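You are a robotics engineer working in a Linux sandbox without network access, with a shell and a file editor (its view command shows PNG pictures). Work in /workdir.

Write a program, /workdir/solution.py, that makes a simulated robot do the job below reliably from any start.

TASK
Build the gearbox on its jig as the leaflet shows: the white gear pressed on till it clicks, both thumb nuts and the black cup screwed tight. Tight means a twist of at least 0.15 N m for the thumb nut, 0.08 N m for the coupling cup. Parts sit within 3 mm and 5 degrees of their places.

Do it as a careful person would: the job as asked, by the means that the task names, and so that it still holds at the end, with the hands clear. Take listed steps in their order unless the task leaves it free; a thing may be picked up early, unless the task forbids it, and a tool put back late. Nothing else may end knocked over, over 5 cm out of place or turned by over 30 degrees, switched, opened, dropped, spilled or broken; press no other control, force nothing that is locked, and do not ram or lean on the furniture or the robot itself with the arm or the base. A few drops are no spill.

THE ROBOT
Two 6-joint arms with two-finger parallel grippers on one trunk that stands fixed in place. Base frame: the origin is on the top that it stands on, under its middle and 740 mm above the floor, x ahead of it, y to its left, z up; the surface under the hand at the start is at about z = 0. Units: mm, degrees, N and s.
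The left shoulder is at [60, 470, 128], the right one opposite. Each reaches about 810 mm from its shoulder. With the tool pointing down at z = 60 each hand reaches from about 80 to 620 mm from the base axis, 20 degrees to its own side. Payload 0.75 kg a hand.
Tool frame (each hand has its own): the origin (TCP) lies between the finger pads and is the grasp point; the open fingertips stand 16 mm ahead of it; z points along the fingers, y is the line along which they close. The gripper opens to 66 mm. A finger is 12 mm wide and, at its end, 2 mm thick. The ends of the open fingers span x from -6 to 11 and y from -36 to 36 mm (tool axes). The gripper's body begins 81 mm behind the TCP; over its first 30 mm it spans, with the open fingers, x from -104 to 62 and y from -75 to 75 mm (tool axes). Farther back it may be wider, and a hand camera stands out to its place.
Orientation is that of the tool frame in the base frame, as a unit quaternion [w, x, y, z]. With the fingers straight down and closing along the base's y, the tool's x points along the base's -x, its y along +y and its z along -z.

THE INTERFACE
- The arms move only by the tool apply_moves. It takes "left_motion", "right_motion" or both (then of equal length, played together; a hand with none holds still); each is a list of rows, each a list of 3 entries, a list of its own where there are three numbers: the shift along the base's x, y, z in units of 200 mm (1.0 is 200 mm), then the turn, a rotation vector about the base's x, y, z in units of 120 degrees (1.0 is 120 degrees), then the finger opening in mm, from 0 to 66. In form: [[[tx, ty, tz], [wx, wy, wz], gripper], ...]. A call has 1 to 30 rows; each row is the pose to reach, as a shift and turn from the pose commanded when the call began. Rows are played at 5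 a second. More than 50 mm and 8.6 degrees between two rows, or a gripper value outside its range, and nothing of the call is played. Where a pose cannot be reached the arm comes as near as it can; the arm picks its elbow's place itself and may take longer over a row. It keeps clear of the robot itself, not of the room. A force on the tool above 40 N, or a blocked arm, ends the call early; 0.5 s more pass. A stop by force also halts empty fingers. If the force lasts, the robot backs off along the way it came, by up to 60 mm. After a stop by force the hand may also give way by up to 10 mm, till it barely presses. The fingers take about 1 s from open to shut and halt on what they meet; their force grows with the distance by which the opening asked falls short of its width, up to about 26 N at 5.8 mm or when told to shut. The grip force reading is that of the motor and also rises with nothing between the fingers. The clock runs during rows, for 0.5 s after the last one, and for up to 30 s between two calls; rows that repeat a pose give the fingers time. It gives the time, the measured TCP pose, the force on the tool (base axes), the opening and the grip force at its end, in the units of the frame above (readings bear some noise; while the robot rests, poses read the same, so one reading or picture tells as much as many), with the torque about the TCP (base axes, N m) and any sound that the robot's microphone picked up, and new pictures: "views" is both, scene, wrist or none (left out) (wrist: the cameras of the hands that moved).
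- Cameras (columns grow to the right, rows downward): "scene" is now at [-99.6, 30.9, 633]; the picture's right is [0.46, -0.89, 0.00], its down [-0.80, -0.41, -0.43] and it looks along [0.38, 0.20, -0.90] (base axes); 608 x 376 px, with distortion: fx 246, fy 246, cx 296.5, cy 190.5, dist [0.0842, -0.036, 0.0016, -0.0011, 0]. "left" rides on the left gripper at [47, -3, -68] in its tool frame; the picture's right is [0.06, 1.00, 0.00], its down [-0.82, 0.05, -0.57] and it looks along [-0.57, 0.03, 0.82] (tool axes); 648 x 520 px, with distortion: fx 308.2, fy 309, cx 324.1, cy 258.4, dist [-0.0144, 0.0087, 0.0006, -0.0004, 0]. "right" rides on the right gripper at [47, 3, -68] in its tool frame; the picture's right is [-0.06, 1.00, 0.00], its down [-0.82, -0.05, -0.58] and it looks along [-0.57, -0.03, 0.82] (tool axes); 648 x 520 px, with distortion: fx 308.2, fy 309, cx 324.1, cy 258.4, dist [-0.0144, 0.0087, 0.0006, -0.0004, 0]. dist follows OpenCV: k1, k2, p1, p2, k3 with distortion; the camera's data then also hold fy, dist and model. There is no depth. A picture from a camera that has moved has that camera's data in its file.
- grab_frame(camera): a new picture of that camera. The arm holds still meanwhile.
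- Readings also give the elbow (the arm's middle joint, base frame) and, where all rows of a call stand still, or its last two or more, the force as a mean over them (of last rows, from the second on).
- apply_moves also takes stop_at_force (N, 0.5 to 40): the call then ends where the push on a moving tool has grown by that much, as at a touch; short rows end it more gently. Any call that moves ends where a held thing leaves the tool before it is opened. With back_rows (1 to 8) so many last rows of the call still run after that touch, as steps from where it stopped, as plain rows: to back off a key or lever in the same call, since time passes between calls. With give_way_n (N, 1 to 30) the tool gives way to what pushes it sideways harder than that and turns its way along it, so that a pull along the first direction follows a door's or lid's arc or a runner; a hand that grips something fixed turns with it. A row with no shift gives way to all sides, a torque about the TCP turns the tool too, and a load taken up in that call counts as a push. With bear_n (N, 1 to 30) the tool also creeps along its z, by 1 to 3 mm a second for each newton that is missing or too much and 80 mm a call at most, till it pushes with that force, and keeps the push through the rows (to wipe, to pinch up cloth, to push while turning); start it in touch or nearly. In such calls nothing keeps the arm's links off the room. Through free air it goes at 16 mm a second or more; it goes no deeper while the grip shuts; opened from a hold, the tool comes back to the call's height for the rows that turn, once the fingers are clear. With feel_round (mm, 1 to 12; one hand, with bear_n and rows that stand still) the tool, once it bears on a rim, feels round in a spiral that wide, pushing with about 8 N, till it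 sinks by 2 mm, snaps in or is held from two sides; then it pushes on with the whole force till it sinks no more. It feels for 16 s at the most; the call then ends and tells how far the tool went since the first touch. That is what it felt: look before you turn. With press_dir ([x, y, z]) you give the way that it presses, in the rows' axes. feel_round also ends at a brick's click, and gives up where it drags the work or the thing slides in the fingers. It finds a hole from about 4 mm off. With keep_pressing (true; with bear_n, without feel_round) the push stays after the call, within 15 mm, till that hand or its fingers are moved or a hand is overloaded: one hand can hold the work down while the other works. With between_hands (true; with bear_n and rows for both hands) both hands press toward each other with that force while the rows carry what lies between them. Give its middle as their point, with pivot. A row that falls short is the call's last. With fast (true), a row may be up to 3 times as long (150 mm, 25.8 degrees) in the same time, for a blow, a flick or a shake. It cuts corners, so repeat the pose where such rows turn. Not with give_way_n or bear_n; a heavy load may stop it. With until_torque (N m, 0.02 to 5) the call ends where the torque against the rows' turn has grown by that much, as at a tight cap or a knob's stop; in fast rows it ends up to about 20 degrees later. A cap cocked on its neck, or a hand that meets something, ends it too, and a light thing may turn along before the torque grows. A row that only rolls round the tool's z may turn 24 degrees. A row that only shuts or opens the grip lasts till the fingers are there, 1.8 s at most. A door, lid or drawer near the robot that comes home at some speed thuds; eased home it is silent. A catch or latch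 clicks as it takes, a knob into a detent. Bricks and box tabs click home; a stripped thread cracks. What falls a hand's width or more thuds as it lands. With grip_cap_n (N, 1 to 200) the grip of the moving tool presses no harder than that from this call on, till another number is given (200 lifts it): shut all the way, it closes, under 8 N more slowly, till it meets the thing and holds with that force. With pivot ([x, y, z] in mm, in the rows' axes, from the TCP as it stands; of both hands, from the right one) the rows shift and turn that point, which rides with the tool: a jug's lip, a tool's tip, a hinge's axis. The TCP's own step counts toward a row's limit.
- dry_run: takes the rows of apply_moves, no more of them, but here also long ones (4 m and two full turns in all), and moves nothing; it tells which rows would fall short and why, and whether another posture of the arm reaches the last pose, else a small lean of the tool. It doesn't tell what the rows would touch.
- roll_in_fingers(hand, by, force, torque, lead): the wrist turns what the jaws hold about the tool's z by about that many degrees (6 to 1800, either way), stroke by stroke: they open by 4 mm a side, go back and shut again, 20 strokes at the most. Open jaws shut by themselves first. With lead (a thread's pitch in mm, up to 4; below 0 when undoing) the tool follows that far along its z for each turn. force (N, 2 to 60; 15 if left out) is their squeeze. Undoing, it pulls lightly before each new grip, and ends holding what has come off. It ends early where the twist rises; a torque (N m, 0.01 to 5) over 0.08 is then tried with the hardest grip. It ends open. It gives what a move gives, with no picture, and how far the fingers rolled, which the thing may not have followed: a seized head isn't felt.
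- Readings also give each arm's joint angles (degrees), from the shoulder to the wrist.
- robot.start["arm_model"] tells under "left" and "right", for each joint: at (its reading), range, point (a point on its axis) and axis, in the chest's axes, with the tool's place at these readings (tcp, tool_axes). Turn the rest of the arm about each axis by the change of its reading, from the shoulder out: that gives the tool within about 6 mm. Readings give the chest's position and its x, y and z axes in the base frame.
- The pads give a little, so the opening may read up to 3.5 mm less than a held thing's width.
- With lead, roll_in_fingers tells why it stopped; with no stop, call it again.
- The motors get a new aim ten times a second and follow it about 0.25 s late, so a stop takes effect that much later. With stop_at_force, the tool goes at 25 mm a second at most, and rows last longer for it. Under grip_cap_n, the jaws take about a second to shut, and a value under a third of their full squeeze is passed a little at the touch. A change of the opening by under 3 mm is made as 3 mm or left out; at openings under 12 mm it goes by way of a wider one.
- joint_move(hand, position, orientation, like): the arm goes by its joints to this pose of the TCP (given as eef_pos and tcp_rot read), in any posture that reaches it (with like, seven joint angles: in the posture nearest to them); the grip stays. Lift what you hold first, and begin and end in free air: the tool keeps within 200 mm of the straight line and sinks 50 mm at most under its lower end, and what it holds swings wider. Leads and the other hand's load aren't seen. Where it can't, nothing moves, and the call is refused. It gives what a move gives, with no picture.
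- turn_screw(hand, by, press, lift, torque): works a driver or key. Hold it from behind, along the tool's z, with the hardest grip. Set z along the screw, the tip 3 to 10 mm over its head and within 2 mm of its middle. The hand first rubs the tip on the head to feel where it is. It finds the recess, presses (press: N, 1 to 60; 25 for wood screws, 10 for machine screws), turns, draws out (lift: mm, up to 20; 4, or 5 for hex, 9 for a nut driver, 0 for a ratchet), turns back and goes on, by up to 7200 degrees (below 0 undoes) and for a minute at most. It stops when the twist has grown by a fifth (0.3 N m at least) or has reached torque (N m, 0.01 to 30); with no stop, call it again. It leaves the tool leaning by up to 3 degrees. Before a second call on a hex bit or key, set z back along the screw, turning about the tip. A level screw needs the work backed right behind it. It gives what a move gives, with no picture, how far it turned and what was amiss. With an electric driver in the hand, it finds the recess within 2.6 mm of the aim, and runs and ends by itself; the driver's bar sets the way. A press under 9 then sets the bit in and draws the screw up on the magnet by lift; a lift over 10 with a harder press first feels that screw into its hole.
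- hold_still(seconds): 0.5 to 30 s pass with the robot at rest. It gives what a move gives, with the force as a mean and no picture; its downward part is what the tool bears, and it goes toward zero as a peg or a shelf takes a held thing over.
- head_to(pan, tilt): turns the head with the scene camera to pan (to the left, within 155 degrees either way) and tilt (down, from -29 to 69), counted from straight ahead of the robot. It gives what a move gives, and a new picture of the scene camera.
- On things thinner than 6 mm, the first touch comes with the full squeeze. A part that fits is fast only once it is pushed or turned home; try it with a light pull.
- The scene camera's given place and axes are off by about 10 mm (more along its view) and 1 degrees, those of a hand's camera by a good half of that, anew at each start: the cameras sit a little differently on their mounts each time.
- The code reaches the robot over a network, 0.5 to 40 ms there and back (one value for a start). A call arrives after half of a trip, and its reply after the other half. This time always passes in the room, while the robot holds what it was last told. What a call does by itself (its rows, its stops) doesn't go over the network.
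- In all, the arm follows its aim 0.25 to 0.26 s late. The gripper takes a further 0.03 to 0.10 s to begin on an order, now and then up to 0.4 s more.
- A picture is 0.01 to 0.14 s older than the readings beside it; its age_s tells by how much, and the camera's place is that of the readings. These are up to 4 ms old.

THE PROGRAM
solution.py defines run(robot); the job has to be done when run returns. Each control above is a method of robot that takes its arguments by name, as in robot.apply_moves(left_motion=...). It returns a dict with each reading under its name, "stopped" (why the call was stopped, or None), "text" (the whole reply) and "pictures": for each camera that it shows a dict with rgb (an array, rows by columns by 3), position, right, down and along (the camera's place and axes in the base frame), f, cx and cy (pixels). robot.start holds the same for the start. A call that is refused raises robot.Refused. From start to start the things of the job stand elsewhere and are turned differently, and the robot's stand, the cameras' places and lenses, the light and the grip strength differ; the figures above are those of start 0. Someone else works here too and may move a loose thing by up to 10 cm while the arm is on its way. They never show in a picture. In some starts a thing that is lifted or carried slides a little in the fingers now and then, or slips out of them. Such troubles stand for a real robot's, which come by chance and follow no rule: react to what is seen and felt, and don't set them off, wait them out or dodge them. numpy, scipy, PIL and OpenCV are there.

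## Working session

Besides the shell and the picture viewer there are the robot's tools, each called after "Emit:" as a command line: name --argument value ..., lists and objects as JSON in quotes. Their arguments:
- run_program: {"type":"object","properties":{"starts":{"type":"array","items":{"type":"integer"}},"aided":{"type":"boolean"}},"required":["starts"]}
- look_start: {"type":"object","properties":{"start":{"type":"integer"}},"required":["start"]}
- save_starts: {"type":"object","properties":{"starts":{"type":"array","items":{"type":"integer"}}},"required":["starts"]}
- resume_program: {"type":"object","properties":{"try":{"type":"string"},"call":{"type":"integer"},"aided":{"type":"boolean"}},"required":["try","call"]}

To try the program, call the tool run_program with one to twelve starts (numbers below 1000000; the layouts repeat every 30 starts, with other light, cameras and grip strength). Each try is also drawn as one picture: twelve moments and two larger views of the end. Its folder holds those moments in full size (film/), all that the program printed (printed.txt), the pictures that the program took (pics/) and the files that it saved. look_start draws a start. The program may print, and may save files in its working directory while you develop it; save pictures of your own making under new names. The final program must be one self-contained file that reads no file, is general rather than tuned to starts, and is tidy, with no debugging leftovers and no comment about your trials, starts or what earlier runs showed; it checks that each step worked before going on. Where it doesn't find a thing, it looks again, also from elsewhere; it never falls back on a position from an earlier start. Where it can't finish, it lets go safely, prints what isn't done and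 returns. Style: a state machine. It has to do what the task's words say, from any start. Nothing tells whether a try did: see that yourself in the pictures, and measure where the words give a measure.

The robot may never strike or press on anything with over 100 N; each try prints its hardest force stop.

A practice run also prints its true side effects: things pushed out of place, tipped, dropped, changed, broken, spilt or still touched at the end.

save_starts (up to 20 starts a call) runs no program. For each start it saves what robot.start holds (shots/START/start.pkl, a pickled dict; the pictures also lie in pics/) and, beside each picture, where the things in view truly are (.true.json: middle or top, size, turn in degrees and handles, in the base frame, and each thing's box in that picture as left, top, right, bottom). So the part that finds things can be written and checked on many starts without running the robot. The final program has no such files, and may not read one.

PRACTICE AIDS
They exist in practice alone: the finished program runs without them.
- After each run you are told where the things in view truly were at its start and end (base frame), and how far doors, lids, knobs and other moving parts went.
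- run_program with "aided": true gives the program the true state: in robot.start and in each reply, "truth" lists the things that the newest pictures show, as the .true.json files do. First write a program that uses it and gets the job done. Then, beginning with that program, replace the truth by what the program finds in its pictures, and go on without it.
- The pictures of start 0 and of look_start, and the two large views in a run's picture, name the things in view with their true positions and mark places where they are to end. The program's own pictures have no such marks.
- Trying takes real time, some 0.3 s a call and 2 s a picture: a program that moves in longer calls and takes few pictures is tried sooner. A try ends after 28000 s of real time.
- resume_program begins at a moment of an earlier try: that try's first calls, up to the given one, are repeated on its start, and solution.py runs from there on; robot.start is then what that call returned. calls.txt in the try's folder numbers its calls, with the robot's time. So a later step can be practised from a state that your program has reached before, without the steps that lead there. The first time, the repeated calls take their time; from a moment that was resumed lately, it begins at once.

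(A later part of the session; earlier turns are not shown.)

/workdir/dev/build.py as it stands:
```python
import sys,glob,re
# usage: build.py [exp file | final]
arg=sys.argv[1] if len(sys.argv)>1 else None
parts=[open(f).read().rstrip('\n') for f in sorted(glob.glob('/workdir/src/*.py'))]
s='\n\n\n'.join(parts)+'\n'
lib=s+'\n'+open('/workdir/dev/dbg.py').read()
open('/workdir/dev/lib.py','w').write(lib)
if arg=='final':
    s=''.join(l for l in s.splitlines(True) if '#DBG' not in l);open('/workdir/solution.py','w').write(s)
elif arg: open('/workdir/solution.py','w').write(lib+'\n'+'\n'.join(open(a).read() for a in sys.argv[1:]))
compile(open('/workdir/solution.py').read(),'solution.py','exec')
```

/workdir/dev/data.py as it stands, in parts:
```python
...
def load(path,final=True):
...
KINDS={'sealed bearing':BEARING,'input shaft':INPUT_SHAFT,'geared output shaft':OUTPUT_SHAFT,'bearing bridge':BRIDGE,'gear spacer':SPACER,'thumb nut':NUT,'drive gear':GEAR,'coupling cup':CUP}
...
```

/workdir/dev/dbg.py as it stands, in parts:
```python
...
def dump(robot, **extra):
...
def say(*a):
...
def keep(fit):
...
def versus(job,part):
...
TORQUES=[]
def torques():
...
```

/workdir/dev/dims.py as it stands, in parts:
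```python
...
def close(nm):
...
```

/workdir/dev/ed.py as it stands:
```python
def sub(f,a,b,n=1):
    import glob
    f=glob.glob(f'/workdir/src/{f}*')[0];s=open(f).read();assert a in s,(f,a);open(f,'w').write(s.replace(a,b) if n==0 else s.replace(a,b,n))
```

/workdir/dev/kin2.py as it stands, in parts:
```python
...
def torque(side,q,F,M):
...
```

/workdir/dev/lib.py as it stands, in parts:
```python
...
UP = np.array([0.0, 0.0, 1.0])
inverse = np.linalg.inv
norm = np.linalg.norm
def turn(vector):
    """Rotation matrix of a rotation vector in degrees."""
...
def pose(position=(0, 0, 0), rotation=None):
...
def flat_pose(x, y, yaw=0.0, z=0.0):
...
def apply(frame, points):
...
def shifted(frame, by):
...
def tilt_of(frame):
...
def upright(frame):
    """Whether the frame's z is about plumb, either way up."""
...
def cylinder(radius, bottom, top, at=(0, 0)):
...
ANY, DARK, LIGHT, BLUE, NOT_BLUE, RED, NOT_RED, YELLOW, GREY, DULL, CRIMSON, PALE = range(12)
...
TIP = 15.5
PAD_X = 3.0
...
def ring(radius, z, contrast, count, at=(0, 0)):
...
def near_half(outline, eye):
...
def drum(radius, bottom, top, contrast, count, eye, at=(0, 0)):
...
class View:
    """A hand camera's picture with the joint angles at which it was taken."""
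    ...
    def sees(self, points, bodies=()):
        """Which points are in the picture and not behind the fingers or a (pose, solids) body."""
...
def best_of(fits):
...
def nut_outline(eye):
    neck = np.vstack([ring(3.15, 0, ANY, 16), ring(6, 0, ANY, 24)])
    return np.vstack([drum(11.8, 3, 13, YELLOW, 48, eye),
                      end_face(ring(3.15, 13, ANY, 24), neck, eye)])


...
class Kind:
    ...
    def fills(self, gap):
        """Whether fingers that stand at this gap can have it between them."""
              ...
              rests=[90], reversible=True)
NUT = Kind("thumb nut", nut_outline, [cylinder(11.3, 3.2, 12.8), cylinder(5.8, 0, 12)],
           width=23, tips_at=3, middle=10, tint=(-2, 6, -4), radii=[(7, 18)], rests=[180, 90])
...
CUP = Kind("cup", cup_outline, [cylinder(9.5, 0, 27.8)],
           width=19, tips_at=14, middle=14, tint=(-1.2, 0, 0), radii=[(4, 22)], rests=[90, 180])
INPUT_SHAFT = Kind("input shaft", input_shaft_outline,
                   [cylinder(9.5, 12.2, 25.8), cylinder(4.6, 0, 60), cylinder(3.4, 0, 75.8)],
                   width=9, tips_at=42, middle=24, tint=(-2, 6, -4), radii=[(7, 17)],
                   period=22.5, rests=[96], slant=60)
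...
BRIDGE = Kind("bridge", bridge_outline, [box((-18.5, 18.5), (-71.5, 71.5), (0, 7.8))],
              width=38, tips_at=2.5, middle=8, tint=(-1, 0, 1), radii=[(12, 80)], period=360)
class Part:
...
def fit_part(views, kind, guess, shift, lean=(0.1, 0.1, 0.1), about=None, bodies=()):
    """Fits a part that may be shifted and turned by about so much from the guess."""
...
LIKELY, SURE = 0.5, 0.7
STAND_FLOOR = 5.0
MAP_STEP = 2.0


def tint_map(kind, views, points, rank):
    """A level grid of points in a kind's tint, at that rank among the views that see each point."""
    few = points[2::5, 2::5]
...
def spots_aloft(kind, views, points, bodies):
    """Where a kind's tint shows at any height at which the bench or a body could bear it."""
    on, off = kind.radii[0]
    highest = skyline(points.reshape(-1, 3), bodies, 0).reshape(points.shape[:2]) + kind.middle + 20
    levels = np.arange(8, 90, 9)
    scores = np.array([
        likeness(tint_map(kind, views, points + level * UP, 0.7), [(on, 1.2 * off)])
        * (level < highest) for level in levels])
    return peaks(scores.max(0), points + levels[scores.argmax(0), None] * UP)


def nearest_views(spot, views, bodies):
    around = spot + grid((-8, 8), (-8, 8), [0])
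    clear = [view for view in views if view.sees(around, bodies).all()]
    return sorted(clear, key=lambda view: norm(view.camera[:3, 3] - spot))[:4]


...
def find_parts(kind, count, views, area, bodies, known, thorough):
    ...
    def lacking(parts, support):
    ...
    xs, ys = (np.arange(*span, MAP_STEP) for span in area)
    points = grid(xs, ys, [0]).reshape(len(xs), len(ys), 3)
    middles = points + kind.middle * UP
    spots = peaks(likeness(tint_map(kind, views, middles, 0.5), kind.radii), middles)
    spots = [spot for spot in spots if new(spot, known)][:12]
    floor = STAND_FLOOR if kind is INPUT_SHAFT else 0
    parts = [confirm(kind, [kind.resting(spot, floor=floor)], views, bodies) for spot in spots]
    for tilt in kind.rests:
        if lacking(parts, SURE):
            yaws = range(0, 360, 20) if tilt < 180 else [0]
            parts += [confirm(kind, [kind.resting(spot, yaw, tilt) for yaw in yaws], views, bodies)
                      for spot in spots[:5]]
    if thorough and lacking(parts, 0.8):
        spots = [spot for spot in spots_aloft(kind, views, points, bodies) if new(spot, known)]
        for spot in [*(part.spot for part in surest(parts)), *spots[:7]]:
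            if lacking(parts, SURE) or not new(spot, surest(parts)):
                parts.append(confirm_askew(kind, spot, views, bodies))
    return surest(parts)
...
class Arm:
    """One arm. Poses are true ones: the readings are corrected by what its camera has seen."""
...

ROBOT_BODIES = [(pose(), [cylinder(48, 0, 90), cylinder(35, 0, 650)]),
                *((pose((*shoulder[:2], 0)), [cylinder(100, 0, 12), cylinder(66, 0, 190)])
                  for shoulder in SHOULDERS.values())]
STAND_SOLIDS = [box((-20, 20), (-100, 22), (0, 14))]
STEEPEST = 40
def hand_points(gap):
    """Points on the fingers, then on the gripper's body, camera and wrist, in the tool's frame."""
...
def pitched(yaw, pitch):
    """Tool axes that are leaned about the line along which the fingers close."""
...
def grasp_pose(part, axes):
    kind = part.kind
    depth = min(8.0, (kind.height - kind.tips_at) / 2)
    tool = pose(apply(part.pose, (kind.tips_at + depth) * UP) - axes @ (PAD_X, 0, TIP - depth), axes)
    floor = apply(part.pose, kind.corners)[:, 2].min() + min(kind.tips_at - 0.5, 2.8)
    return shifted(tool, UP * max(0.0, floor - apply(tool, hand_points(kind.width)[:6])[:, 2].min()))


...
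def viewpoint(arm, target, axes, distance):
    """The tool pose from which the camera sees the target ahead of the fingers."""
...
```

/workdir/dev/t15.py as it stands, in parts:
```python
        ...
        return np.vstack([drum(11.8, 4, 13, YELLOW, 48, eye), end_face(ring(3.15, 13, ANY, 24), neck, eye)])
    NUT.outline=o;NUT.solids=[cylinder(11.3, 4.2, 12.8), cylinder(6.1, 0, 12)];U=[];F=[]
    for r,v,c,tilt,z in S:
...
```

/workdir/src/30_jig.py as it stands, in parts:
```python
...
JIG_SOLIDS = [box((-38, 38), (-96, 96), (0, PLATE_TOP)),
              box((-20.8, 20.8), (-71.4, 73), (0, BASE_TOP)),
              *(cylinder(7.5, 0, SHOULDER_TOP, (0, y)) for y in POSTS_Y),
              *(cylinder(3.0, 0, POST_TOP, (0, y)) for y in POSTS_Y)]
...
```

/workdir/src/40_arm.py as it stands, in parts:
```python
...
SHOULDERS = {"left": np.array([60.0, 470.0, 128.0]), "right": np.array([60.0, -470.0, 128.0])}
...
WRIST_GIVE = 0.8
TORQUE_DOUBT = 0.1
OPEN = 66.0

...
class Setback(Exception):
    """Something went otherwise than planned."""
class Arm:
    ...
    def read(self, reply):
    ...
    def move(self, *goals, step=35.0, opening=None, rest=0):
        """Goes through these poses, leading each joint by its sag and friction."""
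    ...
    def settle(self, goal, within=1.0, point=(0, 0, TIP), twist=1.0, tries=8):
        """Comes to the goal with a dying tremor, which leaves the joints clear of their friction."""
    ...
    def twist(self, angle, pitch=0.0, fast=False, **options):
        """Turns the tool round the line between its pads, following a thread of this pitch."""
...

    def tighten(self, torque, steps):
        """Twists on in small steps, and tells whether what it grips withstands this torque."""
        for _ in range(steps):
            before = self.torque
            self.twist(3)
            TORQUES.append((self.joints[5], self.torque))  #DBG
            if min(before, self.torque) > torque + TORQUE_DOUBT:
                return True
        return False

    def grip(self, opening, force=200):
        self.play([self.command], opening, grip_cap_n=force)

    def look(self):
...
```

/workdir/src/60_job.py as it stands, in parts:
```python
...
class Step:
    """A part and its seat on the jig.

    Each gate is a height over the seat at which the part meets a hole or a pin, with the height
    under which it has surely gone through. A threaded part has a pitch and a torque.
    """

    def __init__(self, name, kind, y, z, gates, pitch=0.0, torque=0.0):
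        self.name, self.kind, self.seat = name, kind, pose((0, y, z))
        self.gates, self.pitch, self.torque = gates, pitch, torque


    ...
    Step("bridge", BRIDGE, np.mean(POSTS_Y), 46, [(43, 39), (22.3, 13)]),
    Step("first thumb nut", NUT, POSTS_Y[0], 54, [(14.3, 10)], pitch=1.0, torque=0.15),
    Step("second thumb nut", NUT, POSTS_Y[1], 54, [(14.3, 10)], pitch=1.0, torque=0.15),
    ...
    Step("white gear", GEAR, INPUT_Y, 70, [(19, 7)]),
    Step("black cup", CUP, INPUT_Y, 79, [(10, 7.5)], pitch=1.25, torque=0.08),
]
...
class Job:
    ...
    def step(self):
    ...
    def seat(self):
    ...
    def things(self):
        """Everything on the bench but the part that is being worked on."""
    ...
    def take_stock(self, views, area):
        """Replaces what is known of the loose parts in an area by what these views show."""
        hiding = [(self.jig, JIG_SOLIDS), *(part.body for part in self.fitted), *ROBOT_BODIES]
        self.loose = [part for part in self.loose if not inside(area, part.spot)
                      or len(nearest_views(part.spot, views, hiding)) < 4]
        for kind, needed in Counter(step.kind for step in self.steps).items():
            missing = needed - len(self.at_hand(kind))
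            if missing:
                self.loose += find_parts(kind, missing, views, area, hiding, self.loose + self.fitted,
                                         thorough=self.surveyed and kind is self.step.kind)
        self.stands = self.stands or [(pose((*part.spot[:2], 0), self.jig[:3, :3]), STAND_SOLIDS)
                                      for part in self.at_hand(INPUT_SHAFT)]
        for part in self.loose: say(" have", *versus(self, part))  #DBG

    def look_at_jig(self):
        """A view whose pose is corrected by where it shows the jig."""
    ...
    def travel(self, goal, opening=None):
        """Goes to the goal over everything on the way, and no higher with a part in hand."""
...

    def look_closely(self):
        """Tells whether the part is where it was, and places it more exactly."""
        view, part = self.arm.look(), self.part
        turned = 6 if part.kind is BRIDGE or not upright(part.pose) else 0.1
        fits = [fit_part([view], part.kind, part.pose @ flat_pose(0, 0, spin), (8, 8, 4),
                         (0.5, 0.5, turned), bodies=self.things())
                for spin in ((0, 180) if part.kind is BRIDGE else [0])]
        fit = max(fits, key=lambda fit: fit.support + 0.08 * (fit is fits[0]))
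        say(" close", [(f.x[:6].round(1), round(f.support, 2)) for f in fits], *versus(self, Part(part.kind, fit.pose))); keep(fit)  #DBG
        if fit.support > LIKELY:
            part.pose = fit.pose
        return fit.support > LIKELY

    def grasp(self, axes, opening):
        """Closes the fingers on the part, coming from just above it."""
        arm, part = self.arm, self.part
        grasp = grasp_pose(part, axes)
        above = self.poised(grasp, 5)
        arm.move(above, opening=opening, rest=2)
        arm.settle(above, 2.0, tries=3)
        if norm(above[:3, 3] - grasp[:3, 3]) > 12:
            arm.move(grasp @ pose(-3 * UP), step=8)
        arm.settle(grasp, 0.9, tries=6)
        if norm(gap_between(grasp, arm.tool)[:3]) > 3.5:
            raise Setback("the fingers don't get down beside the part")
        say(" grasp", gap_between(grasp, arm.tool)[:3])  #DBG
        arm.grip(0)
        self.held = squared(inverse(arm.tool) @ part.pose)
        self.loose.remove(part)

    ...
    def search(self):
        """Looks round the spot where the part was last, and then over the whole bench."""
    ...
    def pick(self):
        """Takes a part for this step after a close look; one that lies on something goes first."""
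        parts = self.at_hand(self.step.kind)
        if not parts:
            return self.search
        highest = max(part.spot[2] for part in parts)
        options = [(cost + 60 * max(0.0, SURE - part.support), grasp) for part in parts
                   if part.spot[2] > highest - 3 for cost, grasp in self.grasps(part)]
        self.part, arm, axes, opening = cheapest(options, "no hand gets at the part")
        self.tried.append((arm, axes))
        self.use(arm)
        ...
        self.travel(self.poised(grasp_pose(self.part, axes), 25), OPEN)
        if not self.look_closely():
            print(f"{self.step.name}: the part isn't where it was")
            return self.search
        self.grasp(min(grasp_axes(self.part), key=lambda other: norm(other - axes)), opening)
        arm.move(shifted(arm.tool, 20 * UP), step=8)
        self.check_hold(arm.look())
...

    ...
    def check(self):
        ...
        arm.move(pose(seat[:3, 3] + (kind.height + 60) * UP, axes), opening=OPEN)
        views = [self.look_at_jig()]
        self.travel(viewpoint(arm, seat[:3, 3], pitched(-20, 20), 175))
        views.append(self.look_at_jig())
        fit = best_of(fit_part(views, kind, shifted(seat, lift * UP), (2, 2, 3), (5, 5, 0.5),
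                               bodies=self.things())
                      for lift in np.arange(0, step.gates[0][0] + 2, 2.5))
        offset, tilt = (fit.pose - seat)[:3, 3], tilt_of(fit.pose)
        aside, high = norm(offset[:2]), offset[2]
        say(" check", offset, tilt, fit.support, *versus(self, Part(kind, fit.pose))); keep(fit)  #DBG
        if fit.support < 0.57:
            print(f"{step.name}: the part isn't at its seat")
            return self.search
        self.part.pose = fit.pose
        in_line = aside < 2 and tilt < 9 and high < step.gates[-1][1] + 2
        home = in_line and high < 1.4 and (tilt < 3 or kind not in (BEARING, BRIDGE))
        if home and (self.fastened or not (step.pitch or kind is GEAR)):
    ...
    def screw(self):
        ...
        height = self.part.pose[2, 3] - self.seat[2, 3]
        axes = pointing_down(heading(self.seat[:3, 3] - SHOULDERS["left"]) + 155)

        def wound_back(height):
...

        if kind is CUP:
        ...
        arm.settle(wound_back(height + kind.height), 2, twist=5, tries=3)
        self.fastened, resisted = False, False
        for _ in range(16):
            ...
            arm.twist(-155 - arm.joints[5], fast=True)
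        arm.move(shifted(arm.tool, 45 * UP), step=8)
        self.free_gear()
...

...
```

```bash
cd /workdir && export OMP_NUM_THREADS=1 && python - <<'E'
import sys,re;sys.path.insert(0,'dev')
from ed import sub
# nut
sub('35','''    neck = np.vstack([ring(3.15, 0, ANY, 16), ring(6, 0, ANY, 24)])
    return np.vstack([drum(11.8, 3, 13, YELLOW, 48, eye),
''','''    root = ring(6.45, 4, ANY, 24)
    neck = np.vstack([ring(3.3, 0, ANY, 24), ring(6.45, 0, ANY, 48), root[near_half(root, eye)]])
    return np.vstack([drum(11.8, 4, 13, YELLOW, 48, eye),
''')
sub('35','[cylinder(11.3, 3.2, 12.8), cylinder(5.8, 0, 12)]','[cylinder(11.3, 4.2, 12.8), cylinder(6.1, 0, 12)]')
sub('37','''        if lacking(parts, SURE):
            yaws''','''        if tilt == 180 or lacking(parts, SURE):
            yaws''')
sub('37','''    clear = [view for view in views if view.sees(around, bodies).all()]''','''    clear = [view for view in views if view.sees(around, bodies + ROBOT_BODIES).all()]''')
sub('50','''    floor = apply(part.pose, kind.corners)[:, 2].min() + min(kind.tips_at - 0.5, 2.8)
    return shifted(tool, UP * max(0.0, floor - apply(tool, hand_points(kind.width)[:6])[:, 2].min()))
''','''    floor = max(apply(part.pose, kind.corners)[:, 2].min(), -1.5) + min(kind.tips_at - 0.5, 2.8)
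    lowest = apply(tool, hand_points(kind.width)[:6])[:, 2].min()
    return shifted(tool, UP * max(0.0, floor - lowest))
''')
sub('50','''ROBOT_BODIES = [(pose(), [cylinder(48, 0, 90), cylinder(35, 0, 650)]),
                *((pose((*shoulder[:2], 0)), [cylinder(100, 0, 12), cylinder(66, 0, 190)])
                  for shoulder in SHOULDERS.values())]
''','')
sub('37','''MAP_STEP = 2.0
''','''MAP_STEP = 2.0
ROBOT_BODIES = [(pose(), [cylinder(48, 0, 90), cylinder(35, 0, 650)]),
                *((flat_pose(60, y), [cylinder(100, 0, 12), cylinder(66, 0, 190)])
                  for y in (470, -470))]
''')
sub('37','+ kind.middle + 20','+ kind.middle + 28')
sub('60','hiding = [(self.jig, JIG_SOLIDS), *(part.body for part in self.fitted), *ROBOT_BODIES]','hiding = [(self.jig, JIG_SOLIDS), *(part.body for part in self.fitted)]')
s=open('src/60_job.py').read()
a=s.index('    def look_closely');b=s.index('    def grasp(self')
s=s[:a]+'''    def look_closely(self):
        """Tells whether the part is where it was; sees just where and which way round it lies."""
        view, part, kind = self.arm.look(), self.part, self.part.kind
        guesses = [part.pose]
        if kind is BRIDGE:
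            guesses.append(part.pose @ flat_pose(0, 0, 180))
        elif 180 in kind.rests:
            guesses.append(kind.overturned(part.pose))
        lean = (0.5, 0.5, 6 if kind is BRIDGE or not upright(part.pose) else 0.1)
        fits = [fit_part([view], kind, guess, (8, 8, 4), lean, bodies=self.things())
                for guess in guesses]
        fit = max(fits, key=lambda fit: fit.evidence * (1.2 if fit is fits[0] else 1))
        say(" close", [(f.x[:6].round(1), round(f.support, 2), round(f.evidence)) for f in fits], *versus(self, Part(part.kind, fit.pose))); keep(fit)  #DBG
        if fit.support > LIKELY:
            part.pose = fit.pose
        return fit.support > LIKELY

'''+s[b:]
a=s.index('        self.fastened, resisted = False, False');b=s.index('        arm.move(shifted(arm.tool, 45 * UP), step=8)')
s=s[:a]+'''        self.fastened, stalls = False, 0
        for _ in range(20):
            arm.settle(wound_back(height), 1.4, twist=5, tries=4)
            arm.grip(0)
            if not kind.fills(arm.gap):
                raise Setback("the fingers have missed the part")
            free_run = min(360 * (height - 1) / step.pitch, STROKE[1] - STROKE[0])
            if free_run > 20 and not stalls:
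                arm.twist(free_run, step.pitch, fast=True, until_torque=0.15)
            firm = arm.tighten(step.pitch, FIRM_TWIST - 0.015 * min(stalls, 4))
            turned = arm.joints[5] - STROKE[0]
            height -= step.pitch * turned / 360
            self.fastened = firm and stalls > 0 and turned < 40
            stalls = stalls + 1 if turned < 40 else int(firm)
            say(" stroke", turned, height, arm.gap, apply(inverse(self.seat) @ arm.tool, (PAD_X, 0, TIP)), firm, arm.heard, arm.reply["right_finger_gap"], "|", torques())  #DBG
            arm.grip(kind.width + 7)
            if self.fastened:
                break
            arm.twist(-turned, fast=True)
'''+s[b:]
open('src/60_job.py','w').write(s)
sub('60','SHOULDERS["left"]) + 155)','SHOULDERS["left"]) - STROKE[0])')
sub('60','''        if not self.look_closely():
            print(f"{self.step.name}: the part isn't where it was")
            return self.search
''','''        axis = self.part.pose[:3, 2]
        if not self.look_closely():
            print(f"{self.step.name}: the part isn't where it was")
            return self.search
        if axis @ self.part.pose[:3, 2] < 0:
            return self.pick
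''')
sub('60','''        views = [self.look_at_jig()]
        self.travel(viewpoint(arm, seat[:3, 3], pitched(-20, 20), 175))
        views.append(self.look_at_jig())
        fit = best_of(fit_part(views, kind, shifted(seat, lift * UP), (2, 2, 3), (5, 5, 0.5),
                               bodies=self.things())
                      for lift in np.arange(0, step.gates[0][0] + 2, 2.5))
        offset, tilt = (fit.pose - seat)[:3, 3], tilt_of(fit.pose)
        aside, high = norm(offset[:2]), offset[2]
        say(" check", offset, tilt, fit.support, *versus(self, Part(kind, fit.pose))); keep(fit)  #DBG
        if fit.support < 0.57:
            print(f"{step.name}: the part isn't at its seat")
            return self.search
        self.part.pose = fit.pose
        in_line = aside < 2 and tilt < 9 and high < step.gates[-1][1] + 2
''','''        from_above = self.look_at_jig()
        for yaw, pitch in ((-20, 20), (-140, 10)):
            self.travel(viewpoint(arm, seat[:3, 3], pitched(yaw, pitch), 175))
            views = [from_above, self.look_at_jig()]
            fit = best_of(fit_part(views, kind, shifted(seat, lift * UP), (2, 2, 3), (5, 5, 0.5),
                                   bodies=self.things())
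                          for lift in np.arange(0, step.gates[0][0] + 2, 2.5))
            say(" check", (fit.pose - seat)[:3, 3], tilt_of(fit.pose), fit.support, *versus(self, Part(kind, fit.pose))); keep(fit)  #DBG
            if fit.support > (0.45 if kind.radius > 20 else 0.57):
                break
        else:
            print(f"{step.name}: the part isn't at its seat")
            return self.search
        self.part.pose = fit.pose
        offset, tilt = (fit.pose - seat)[:3, 3], tilt_of(fit.pose)
        aside, high = norm(offset[:2]), offset[2]
        in_line = aside < 2 and tilt < 9 and -1.8 < high < step.gates[-1][1] + 2
''')
sub('60','''    under which it has surely gone through. A threaded part has a pitch and a torque.''','''    under which it has surely gone through. A threaded part has a pitch.''')
sub('60','gates, pitch=0.0, torque=0.0):','gates, pitch=0.0):')
sub('60','self.gates, self.pitch, self.torque = gates, pitch, torque','self.gates, self.pitch = gates, pitch')
sub('60',', torque=0.15)',')',0)
sub('60',', torque=0.08)',')')
s=open('src/40_arm.py').read()
a=s.index('    def tighten');b=s.index('    def grip')
s=s[:a]+'''    def tighten(self, pitch, torque):
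        """Twists on in short steps, and tells whether what it grips withstands this torque.

        It also ends with the wrist's stroke, or where the pads begin to roll off.
        """
        pads, firm = self.tool @ pose((PAD_X, 0, TIP)), 0
        while (firm < 2 and self.joints[5] < STROKE[1] - 5
               and norm(apply(self.tool, (PAD_X, 0, TIP)) - pads[:3, 3]) < 4):
            self.twist(3 if self.torque > 0.6 * torque else 7, pitch)
            TORQUES.append((self.joints[5], self.torque))  #DBG
            firm += self.torque > torque
        return firm == 2

'''+s[b:]
s=s.replace('TORQUE_DOUBT = 0.1\n','''STROKE = (-155, 140)
FIRM_TWIST = 0.255  # N m: more than any thread needs, with the wrist's friction on top
''')
open('src/40_arm.py','w').write(s)
E
cat > dev/tq.py <<'E'
import sys,re,glob,numpy as np
for r in sorted(glob.glob(f'runs/{sys.argv[1]}_*')):
    if len(sys.argv)>2 and r.split('start')[1] not in sys.argv[2:]: continue
    out='';near=False;h=0
    for l in open(r+'/out.txt'):
        m=re.search(r'## screw (...)',l)
        if m: out+=f' |{m[1]} h{h}';near=True
        m=re.search(r' check \[(.*?)\]',l)
        if m: h=round(float(m[1].split()[2]),1)
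        m=re.search(r'stroke (\S+) (\S+) \S+ \[(.*?)\] (\w+) (.*)\|(.*)',l)
        if m and m[6].strip():
            p=np.array(m[3].split(),float);t=[x.split(':')[1] for x in m[6].split()]
            if float(m[1])<280 or m[4]=='True': out+=f" {float(m[1]):.0f}{'*'*(m[4]=='True')}h{float(m[2]):.1f}o{np.hypot(*p[:2]):.0f}("+' '.join(t[-3:] if m[4]=='True' else t[-7:])+')'+' CRACK'*('crack' in m[5])
        if 'SETBACK' in l and out and near: out+=' LEFT' if 'held thing' in l else ' BLOCK' if 'blocked' in l else ' FORCE' if 'force' in l else ' SETBACK'
        if 'advance' in l: near=False
    print(r[14:],out)
E
python dev/build.py dev/none.py; python dev/fake.py 0 | cut -c1-300; grep -n "## screw\|## search\|## pick first\|## pick second" runs/033_start9/out.txt runs/033_start29/out.txt runs/033_start19/out.txt| head -24 | cut -c10-80
```

```text
start9/out.txt:114:[214] ## pick first thumb nut 486.8
start9/out.txt:130:[242] ## screw first thumb nut 545.1
start9/out.txt:150:[315] ## screw first thumb nut 685.0
start9/out.txt:160:[340] ## screw first thumb nut 721.2
start9/out.txt:171:[369] ## screw first thumb nut 765.7
start9/out.txt:180:[385] ## screw first thumb nut 794.0
start9/out.txt:188:[403] ## pick second thumb nut 822.7
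start9/out.txt:195:[419] ## pick second thumb nut 856.1
start9/out.txt:210:[448] ## screw second thumb nut 916.1
start9/out.txt:345:[741] ## screw black cup 1529.8
start29/out.txt:116:[220] ## pick first thumb nut 496.7
start29/out.txt:129:[238] ## search first thumb nut 527.9
start29/out.txt:137:[247] ## pick first thumb nut 548.6
start29/out.txt:143:[256] ## search first thumb nut 571.5
start29/out.txt:151:[265] ## pick first thumb nut 593.0
start29/out.txt:157:[276] ## search first thumb nut 614.9
start29/out.txt:165:[285] ## pick first thumb nut 635.3
start29/out.txt:171:[298] ## search first thumb nut 669.6
start29/out.txt:179:[306] ## pick first thumb nut 688.3
start29/out.txt:197:[331] ## screw first thumb nut 735.9
start29/out.txt:234:[483] ## screw first thumb nut 1017.6
start29/out.txt:271:[635] ## screw first thumb nut 1295.5
start29/out.txt:308:[788] ## screw first thumb nut 1576.6
start29/out.txt:345:[940] ## screw first thumb nut 1856.7Traceback (most recent call last):
  File "/workdir/dev/fake.py", line 48, in <module>
    with contextlib.redirect_stdout(b): job.run()
                                        ~~~~~~~^^
  File "/workdir/dev/lib.py", line 1297, in run
    state = state()
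  File "/workdir/dev/lib.py", line 1611, in pick
    if not self.look_closely():
           ~~~~~~~~~~~~~~~~~^^
  File "/workdir/dev/lib.py", line 1475, in look_closely
    guesses.append(kind.overturned(part.pose))
                   ^^^^^^^^^^^^^^^
AttributeError: 'Kind' object has no attribute 'overturned'
```

```bash
cd /workdir && export OMP_NUM_THREADS=1 && python - <<'E'
import sys,re;sys.path.insert(0,'dev')
from ed import sub
sub('35','''    def resting(self''','''    def overturned(self, frame):
        return frame @ pose(self.height * UP, turn((180, 0, 0)))

    def resting(self''')
sub('35','''            frame = frame @ pose(kind.height * UP, turn((180, 0, 0)))
''','''            frame = kind.overturned(frame)
''')
E
python dev/build.py dev/none.py; python dev/fake.py 0 | cut -c1-300; cat > dev/t20.py <<'E'
import sys;sys.path.insert(0,'dev')
from data import *
BYO={k.outline.__name__:k for k in KINDS.values()};R={}
for run in sys.argv[1:]:
    d=load(run);prev=None
    for v in d['V']:
        if v.tag.startswith('pick') and 'fits' in v.extra and v.gap>60:
            n,Ps=v.extra['fits'][-1];k=BYO[n]
            if k in(NUT,CUP,BRIDGE):
                P=Ps[0];f=[fit_part([v],k,g,(8,8,4),(.5,.5,6 if k is BRIDGE else .1)) for g in(P,P@flat_pose(0,0,180) if k is BRIDGE else k.overturned(P))]
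                if f[0].support>.5 or f[1].support>.5: R.setdefault(k.name,[]).append((round(f[1].evidence/f[0].evidence,2),run[2:3]+'/'+run[9:],v.call))
for k in R: print(k,len(R[k]),[(float(a),b,c) for a,b,c in sorted(R[k])[-7:]])
E
python dev/t20.py $(ls runs | grep 03[23]_)
```

```text
0 405 715 20 ok [] {}
bridge 33 [(0.74, '3/9', 182), (0.76, '2/15', 214), (0.77, '3/20', 172), (0.77, '3/29', 189), (0.78, '3/22', 220), (0.82, '3/16', 188), (0.93, '3/11', 169)]
thumb nut 56 [(0.14, '3/9', 216), (0.16, '2/15', 246), (0.2, '3/26', 307), (1.23, '3/29', 249), (1.99, '3/29', 268), (2.06, '3/29', 287), (2.9, '3/29', 309)]
cup 20 [(0.6, '3/9', 696), (0.61, '3/26', 581), (0.62, '2/23', 591), (0.62, '2/3', 516), (0.62, '3/20', 648), (0.62, '3/22', 615), (0.63, '2/1', 566)]
```

```bash
cd /workdir && sed -i 's/(1.2 if fit is fits\[0\] else 1)/(1.1 if fit is fits[0] else 1)/' src/60_job.py && echo "RESUME=('033_start29',238);LIMIT[0]=1100" > /tmp/r.py && python dev/build.py /tmp/r.py
```

```text
(no output)
```

Emit:
resume_program --try "033_start29" --call 238 --aided true

```text
start 29: the program ran to its end; ended at 1137 s after 410 calls; force stops 0; side effects: none; picture: runs/034_start29/film.png
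truly, at the start (base frame, mm): sealed bearing middle [244.0, -17.0, 4.0], turned -130.0 degrees; sealed bearing middle [226.0, 383.0, 4.0], turned 79.0 degrees; sealed bearing middle [348.0, 310.0, 4.0], turned 1.0 degrees; sealed bearing middle [170.0, 140.0, 4.0], turned 38.0 degrees; input shaft middle [410.0, 395.0, 43.0], turned -90.0 degrees; geared output shaft middle [447.0, 262.0, 29.0], turned 82.0 degrees; bearing bridge middle [395.0, -148.0, 6.0], turned -103.0 degrees; gear spacer middle [251.0, -81.0, 4.0], turned -2.0 degrees; thumb nut middle [262.0, 277.0, 7.0], turned -39.0 degrees; thumb nut middle [469.0, 202.0, 7.0], turned -169.0 degrees; drive gear middle [254.0, 112.0, 5.0], turned 36.0 degrees; coupling cup middle [462.0, -112.0, 14.0], turned -126.0 degrees; left side pod middle [321.0, -275.0, 12.0], turned -90.0 degrees; red-ringed slick tyre middle [425.0, -280.0, 24.0], turned -90.0 degrees; front aerofoil middle [239.0, -315.0, 8.0], turned -90.0 degrees; yellow-ringed slick tyre middle [425.0, -356.0, 24.0], turned -90.0 degrees
truly, at the end (base frame, mm): sealed bearing middle [348.0, 310.0, 4.0], turned 1.0 degrees; sealed bearing middle [169.0, 143.0, 4.0], turned 22.0 degrees; input shaft middle [335.0, 192.0, 51.0], turned -165.0 degrees; geared output shaft middle [335.0, 154.0, 42.0], turned 21.0 degrees; bearing bridge middle [335.0, 171.0, 52.0], turned -90.0 degrees; gear spacer middle [251.0, -81.0, 4.0], turned -2.0 degrees; thumb nut middle [335.0, 110.0, 60.0], turned -117.0 degrees; thumb nut middle [335.0, 232.0, 60.0], turned -89.0 degrees; drive gear middle [254.0, 112.0, 5.0], turned 36.0 degrees; coupling cup middle [462.0, -112.0, 14.0], turned -126.0 degrees; engine cowl middle [336.0, -360.0, 18.0], turned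 -90.0 degrees; yellow-ringed slick tyre middle [425.0, -356.0, 24.0], turned -90.0 degrees; spares box right back ear middle [241.0, 707.0, 2.0], turned to 0.0 degrees (shut 90.0, open 0.0); spares box right lid wing middle [332.0, 717.0, 2.0], turned to 0.0 degrees (shut 90.0, open 0.0); shim tin middle [125.0, 627.0, 9.0], turned -82.0 degrees; red-ringed slick tyre middle [425.0, -280.0, 24.0], turned -90.0 degrees
truly, parts that move: spares box right lid wing turns from 90 (shut) to 0 (open) degrees: 0 at the start, 0 to 0 on the way, 0 at the end; spares box right back ear turns from 90 (shut) to 0 (open) degrees: 0 at the start, 0 to 0 on the way, 0 at the end; spares box right side turns from 90 (shut) to 0 (open) degrees: 0 at the start, 0 to 0 on the way, 0 at the end; spares box lid turns from 90 (shut) to 0 (open) degrees: 0 at the start, 0 to 0 on the way, 0 at the end
Not done: upper output bearing, upper input bearing, spacer, white gear, black cup
```

```bash
cd /workdir && grep -E "##|close|held|down|SETB|have thumb" runs/034_start29/out.txt | sed 's/np.float64//g;s/array//g' | tr -s ' ' | cut -c1-170 | head -40; python dev/tq.py 034; echo "RESUME=('033_start9',242);LIMIT[0]=900" > /tmp/r.py && python dev/build.py /tmp/r.py
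```

```text
[238] ## search first thumb nut 0
[247] have thumb nut [471. 193. 6.] 0 0.94 | err [ 0.6 -0. -0.7] tilt 0 [0.0, 13.0] 
[247] have thumb nut [186. 281. 6.] 180 0.77 | err [-0.4 0.4 -0.7] tilt 180 [0.0, 13.0] 
[247] ## pick first thumb nut 550.1
[250] close [(([-1.6, 1.4, 2.7, -0. , 0. , -0. ]), (0.77), 29), (([-1.2, 0.8, 4.5, -0.1, -0. , 0. ]), (0.32), -11)] thumb nut [469. 194. 9.] 0 1.0 | err [-1.1 1.4 1.9] ti
[262] held 22.4 [-0.2 0.3 3.4 -0.3 -0.6] 0.86 thumb nut [467. 195. 21.] 0 1.0 | err [-0.8 1. 0.8] tilt 1 [13.0, 26.0] 
[262] ## fit first thumb nut 583.6
[265] held 22.4 [-0.1 -0.1 0. 0.3 0. ] 0.92 thumb nut [336. 225. 81.] 0 1.0 | err [-0.4 0.3 -0.1] tilt 1 [74.0, 87.0] 
[270] ## check first thumb nut 601.0
[274] ## screw first thumb nut 606.8
[406] ## check first thumb nut 767.6
[410] ## advance first thumb nut 775.0
[410] ## pick second thumb nut 775.0
[412] close [(([ 0.2, -1. , 2.8, 0.1, 0. , -0. ]), (0.88), 66), (([ 0.3, -1.3, 3. , 0. , -0. , 0. ]), (0.63), 18)] thumb nut [186. 280. 9.] 180 1.0 | err [-0.2 -0.6 2.1] 
[419] held 22.6 [ 0.5 0.1 -0.1 -0. 0. ] 0.89 thumb nut [186. 280. 29.] 180 1.0 | err [-0.6 -0.3 2.8] tilt 180 [19.0, 33.0] 
[419] ## set_down second thumb nut 791.0
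[419] down [ -56.93 256.56 -104.55 -75. -38.64 -10.35 0. ] [200. 255. 23.45] 99.99
[425] ## search second thumb nut 804.6
[434] have thumb nut [202. 247. 11.] 90 0.86 | err [-0. -0.2 -0.7] tilt 90 [0.0, 24.0] 
[434] ## pick second thumb nut 825.7
[437] close [(([ 0.2, 0.5, 1.6, 0.1, 0. , -0.7]), (0.92), 41), (([ 1.4, -3.4, 2.3, -0.1, -0. , 1.5]), (0.34), -8)] thumb nut [202. 247. 13.] 90 1.0 | err [0.2 0.3 0.9] ti
[445] held 22.4 [ 0.1 0.2 0. -0. 0. ] 0.79 thumb nut [202. 247. 32.] 90 1.0 | err [-1.1 -0.1 1.1] tilt 90 [19.0, 43.0] 
[445] ## set_down second thumb nut 847.6
[445] down [ -58.67 269.26 -108.53 -90. -40. 0. 0. ] [200. 240. 19.47] 8.14
[450] ## search second thumb nut 859.2
[458] have thumb nut [197. 236. 6.] 0 0.88 | err [-0.3 0.2 -0.7] tilt 0 [0.0, 13.0] 
[458] ## pick second thumb nut 879.4
[461] close [(([-0. , 0.6, -0.1, 0. , 0.1, 0. ]), (0.91), 40), (([-0.2, 0.9, 4.8, -0.1, -0. , -0. ]), (0.4), 0)] thumb nut [197. 237. 6.] 0 1.0 | err [-0.3 0.8 -0.8] tilt
[468] held 22.4 [-0. 0.2 -0. -0. 0. ] 0.85 thumb nut [197. 236. 26.] 0 1.0 | err [-0.7 0.2 0.3] tilt 0 [20.0, 33.0] 
[468] ## fit second thumb nut 898.2
[471] held 22.4 [ 0.2 -0.1 -0.2 0. 0. ] 0.88 thumb nut [335. 102. 80.] 0 1.0 | err [-0.6 -0.9 0.2] tilt 0 [74.0, 87.0] 
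[479] ## check second thumb nut 922.4
[483] ## screw second thumb nut 928.4
[628] ## check second thumb nut 1097.7
[632] ## advance second thumb nut 1105.1
[632] ## pick upper output bearing 1105.1
[634] close [(([ 0.9, 0.7, -0.1, -0.1, -0.1, -0. ]), (1.0), 48)] bearing [170. 136. 4.] 0 1.0 | err [-0.4 0.3 -0.2] tilt 0 [0.0, 8.0] 
[641] held 25.2 [-0.1 0.1 -0.1 -0. -0.1] 1.0 bearing [169. 137. 23.] 0 1.0 | err [-1.2 0.1 0. ] tilt 0 [19.0, 27.0] 
[641] down [ -71.82 352.6 -108.21 -75. 0. -0. 0. ] [170. 135. 19.79] 0.02
29  |fir h6.4 86*h-0.4o1(24 29 31) 26*h-0.4o1(13 33 39) |sec h6.3 159*h-0.7o2(23 27 31) 13*h-0.7o1(24 24 34)
```

Emit:
resume_program --try "033_start9" --call 242 --aided true

```text
start 9: the program ran to its end; ended at 985 s after 270 calls; force stops 0; side effects: none; picture: runs/035_start9/film.png
truly, at the start (base frame, mm): sealed bearing middle [256.0, 160.0, 4.0], turned -155.0 degrees; sealed bearing middle [232.0, 225.0, 4.0], turned -109.0 degrees; sealed bearing middle [309.0, 382.0, 4.0], turned 167.0 degrees; sealed bearing middle [411.0, 67.0, 4.0], turned 46.0 degrees; input shaft middle [410.0, 395.0, 43.0], turned -90.0 degrees; geared output shaft middle [449.0, 239.0, 29.0], turned 82.0 degrees; bearing bridge middle [184.0, -175.0, 6.0], turned -88.0 degrees; gear spacer middle [181.0, 204.0, 4.0], turned -166.0 degrees; thumb nut middle [326.0, -123.0, 7.0], turned 154.0 degrees; thumb nut middle [162.0, 128.0, 7.0], turned -135.0 degrees; drive gear middle [431.0, -89.0, 5.0], turned 74.0 degrees; coupling cup middle [297.0, -193.0, 14.0], turned 73.0 degrees; left side pod middle [321.0, -275.0, 12.0], turned -90.0 degrees; red-ringed slick tyre middle [425.0, -280.0, 24.0], turned -90.0 degrees; gearbox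 leaflet middle [619.0, 170.0, 133.0], turned -90.0 degrees; front aerofoil middle [239.0, -315.0, 8.0], turned -90.0 degrees
truly, at the end (base frame, mm): sealed bearing middle [309.0, 382.0, 4.0], turned 167.0 degrees; sealed bearing middle [256.0, 7.0, 4.0], turned 31.0 degrees; input shaft middle [335.0, 192.0, 51.0], turned -165.0 degrees; geared output shaft middle [335.0, 154.0, 42.0], turned 68.0 degrees; bearing bridge middle [334.0, 171.0, 52.0], turned -90.0 degrees; gear spacer middle [181.0, 204.0, 4.0], turned -166.0 degrees; thumb nut middle [335.0, 110.0, 60.0], turned 157.0 degrees; thumb nut middle [335.0, 232.0, 60.0], turned -144.0 degrees; drive gear middle [431.0, -89.0, 5.0], turned 74.0 degrees; coupling cup middle [297.0, -193.0, 14.0], turned 73.0 degrees; engine cowl middle [336.0, -360.0, 18.0], turned -90.0 degrees; yellow-ringed slick tyre middle [425.0, -356.0, 24.0], turned -90.0 degrees; spares box right back ear middle [241.0, 707.0, 2.0], turned to 0.0 degrees (shut 90.0, open 0.0); spares box right lid wing middle [332.0, 717.0, 2.0], turned to 0.0 degrees (shut 90.0, open 0.0); red-ringed slick tyre middle [425.0, -280.0, 24.0], turned -90.0 degrees; shim tin middle [125.0, 627.0, 9.0], turned -82.0 degrees
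truly, parts that move: spares box right lid wing turns from 90 (shut) to 0 (open) degrees: 0 at the start, 0 to 0 on the way, 0 at the end; spares box right back ear turns from 90 (shut) to 0 (open) degrees: 0 at the start, 0 to 0 on the way, 0 at the end; spares box right side turns from 90 (shut) to 0 (open) degrees: 0 at the start, 0 to 0 on the way, 0 at the end; spares box lid turns from 90 (shut) to 0 (open) degrees: 0 at the start, 0 to 0 on the way, 0 at the end
Not done: upper output bearing, upper input bearing, spacer, white gear, black cup
```

```bash
cd /workdir && python dev/tq.py 035; grep stroke runs/035*/out.txt | cut -c1-260 | sed -n 6,11p
```

```text
9  |fir h0 137*h0.3o1(18 26 39) 22*h0.2o2(10 35 32) |sec h6.4 157*h0.3o2(14 30 34) 8*h0.2o0(25 32)
[276]  stroke 293.83 1.51 22.6 [ 0.35 -0.58  4.52] False  45.8 | 
[297]  stroke 296.06 0.69 22.9 [-0.48 -0.34  4.6 ] False  45.8 | 0:-0 7:5 14:3 21:3 28:7 35:1 42:2 49:1 56:11 63:9 70:6 77:10 84:4 91:9 98:1 105:2
[326]  stroke 136.79 0.31 22.6 [-0.67 -0.01  3.77] True  45.8 | 0:0 7:-4 14:1 21:6 28:4 35:3 42:-1 49:2 56:7 63:2 70:3 77:16 80:12 87:1 94:17 97:13 103:22 106:16 109:15 112:12 119:16 122:19 125:18 128:26 130:39
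[335]  stroke 21.66 0.25 22.6 [0.34 1.84 2.51] True  45.8 | 0:9 7:10 13:35 16:32
[395]  stroke 294.17 5.61 22.9 [0.31 0.2  7.49] False  30.9 | 
[401]  stroke 293.47 4.79 22.6 [-0.71  0.6   8.95] False  30.9 | 
```

```bash
cd /workdir && export OMP_NUM_THREADS=1 && cat > dev/t21.py <<'E'
import sys;sys.path.insert(0,'dev')
from data import *
BYO={k.outline.__name__:k for k in KINDS.values()};R={}
if not os.path.exists('dev/close.pkl'):
  S=[]
  for run in sorted(glob.glob('runs/03[2345]_*')):
    d=pickle.load(open(run+'/log.pkl','rb'))
    for v in d['views']:
        if v['tag'].startswith('pick') and 'fits' in v and v['gap']>60: v.pop('truth');S.append((run[5:],v))
  pickle.dump(S,open('dev/close.pkl','wb'))
def mk(v):
    arm=Arm.__new__(Arm);arm.side=v['side'];arm.base,arm.offsets,arm.mount=v['cal'];arm.gap=v['gap']
    p=dict(v['pic']);p['rgb']=cv2.imdecode(p['png'],1);return View(arm,p,v['q'],v['gap'])
for run,v in pickle.load(open('dev/close.pkl','rb')):
    n,Ps=v['fits'][-1];k=BYO[n];P=Ps[0].copy()
    if P[2,2]<.99 or P[2,3]>10 or len(sys.argv)>1 and k.name not in sys.argv[1:]: continue
    P[2,3]=5*(k is INPUT_SHAFT);f=fit_part([mk(v)],k,P,(8,8,4),(.5,.5,6 if k is BRIDGE else .1))
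    if f.support>.6: R.setdefault((k.name,v['side']),[]).append(f.x[2])
for k in sorted(R): print(k,len(R[k]),np.percentile(R[k],[0,10,50,90,100]).round(1))
E
python dev/t21.py
```

```text
('bearing', 'left') 108 [-1.3 -0.4  0.5  1.7  2.8]
('bridge', 'left') 23 [-1.  -0.1  0.6  3.7  4.3]
('bridge', 'right') 10 [-1.2 -0.5  0.5  1.   1.8]
('cup', 'left') 17 [-1.5 -1.   1.   3.2  5.3]
('cup', 'right') 3 [-0.6 -0.6 -0.5  1.1  1.6]
('input shaft', 'left') 24 [-2.4 -2.2 -1.3 -0.   1.2]
('output shaft', 'left') 21 [-0.2 -0.1  0.4  0.8  1.4]
('spacer', 'left') 41 [-1.9 -1.7  1.   6.   6.2]
('spacer', 'right') 3 [0.1 0.1 0.4 0.8 0.8]
('thumb nut', 'left') 49 [-4.2 -1.6  1.2  2.9  3.7]
('thumb nut', 'right') 10 [-1.9 -0.4  0.9  1.9  2.8]
('white gear', 'left') 17 [-2.2 -1.6  0.5  1.9  4.1]
('white gear', 'right') 1 [-0.4 -0.4 -0.4 -0.4 -0.4]
```

```bash
cd /workdir && export OMP_NUM_THREADS=1 && python - <<'E'
s=open('dev/t21.py').read()
s=s.replace("    if f.support>.6:","    g=fit_part([mk(v)],k,P,(8,8,.2),(.5,.5,6 if k is BRIDGE else .1))\n    if .8*f.evidence-3>g.evidence and f.support>.6: print(run[2:3]+'/'+run[9:],v['call'],k.name,f.x[2].round(1),round(f.support,2),round(g.support,2),end=' | ')\n    else: f=g\n    if f.support>.6:")
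open('dev/t21.py','w').write(s)
E
python dev/t21.py
```

```text
2/1 175 bridge 4.3 0.78 0.46 | 2/11 448 bearing 2.6 1.0 0.78 | 2/12 383 thumb nut -2.4 0.92 0.72 | 2/16 187 bridge 3.9 0.79 0.5 | 2/16 337 thumb nut 2.7 0.96 0.81 | 2/16 513 spacer 5.9 0.7 0.54 | 2/16 536 spacer 6.1 0.73 0.56 | 2/16 559 spacer 5.8 0.69 0.58 | 2/16 582 spacer 5.8 0.72 0.59 | 2/16 605 spacer 6.1 0.7 0.56 | 2/16 628 spacer 6.0 0.72 0.55 | 2/16 651 spacer 6.1 0.73 0.56 | 2/16 674 spacer 6.0 0.7 0.56 | 2/16 697 spacer 5.8 0.7 0.56 | 2/16 720 spacer 5.9 0.72 0.58 | 2/16 743 spacer 5.9 0.7 0.54 | 2/16 766 spacer 6.2 0.71 0.6 | 2/28 216 thumb nut 3.1 0.94 0.69 | 2/3 199 thumb nut 2.9 0.95 0.77 | 2/4 170 bridge 1.8 0.78 0.66 | 2/6 318 thumb nut 2.8 0.97 0.82 | 3/16 188 bridge 4.3 0.76 0.49 | 3/16 487 spacer 6.0 0.68 0.55 | 3/16 525 white gear 4.1 1.0 0.77 | 3/16 587 cup 5.3 0.87 0.47 | 3/18 221 thumb nut -2.1 0.99 0.78 | 3/20 172 bridge 2.4 0.86 0.73 | 3/29 268 thumb nut -4.2 0.77 0.44 | 3/29 287 thumb nut -3.8 0.73 0.44 | 3/29 309 thumb nut -2.9 0.71 0.42 | 3/9 715 cup 3.8 0.94 0.61 | ('bearing', 'left') 108 [-0.2 -0.   0.1  0.2  2.6]
('bridge', 'left') 23 [-0.5 -0.1  0.3  3.6  4.3]
('bridge', 'right') 10 [-0.5 -0.3  0.2  0.6  1.8]
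('cup', 'left') 17 [-0.1 -0.1  0.1  1.6  5.3]
('cup', 'right') 3 [-0.1 -0.1 -0.1  0.1  0.2]
('input shaft', 'left') 24 [-0.1 -0.  -0.  -0.   0. ]
('output shaft', 'left') 21 [-0.1 -0.   0.1  0.2  0.3]
('spacer', 'left') 42 [-0.1 -0.   0.1  6.   6.2]
('spacer', 'right') 3 [0.  0.  0.1 0.1 0.1]
('thumb nut', 'left') 49 [-4.2 -0.5  0.   0.1  3.1]
('thumb nut', 'right') 10 [-0.   0.   0.   0.4  2.8]
('white gear', 'left') 17 [-0.3 -0.2  0.1  0.2  4.1]
('white gear', 'right') 1 [-0.1 -0.1 -0.1 -0.1 -0.1]
```

```bash
cd /workdir && python dev/build.py dev/none.py && cp -r src old/src_036
```

```text
(no output)
```

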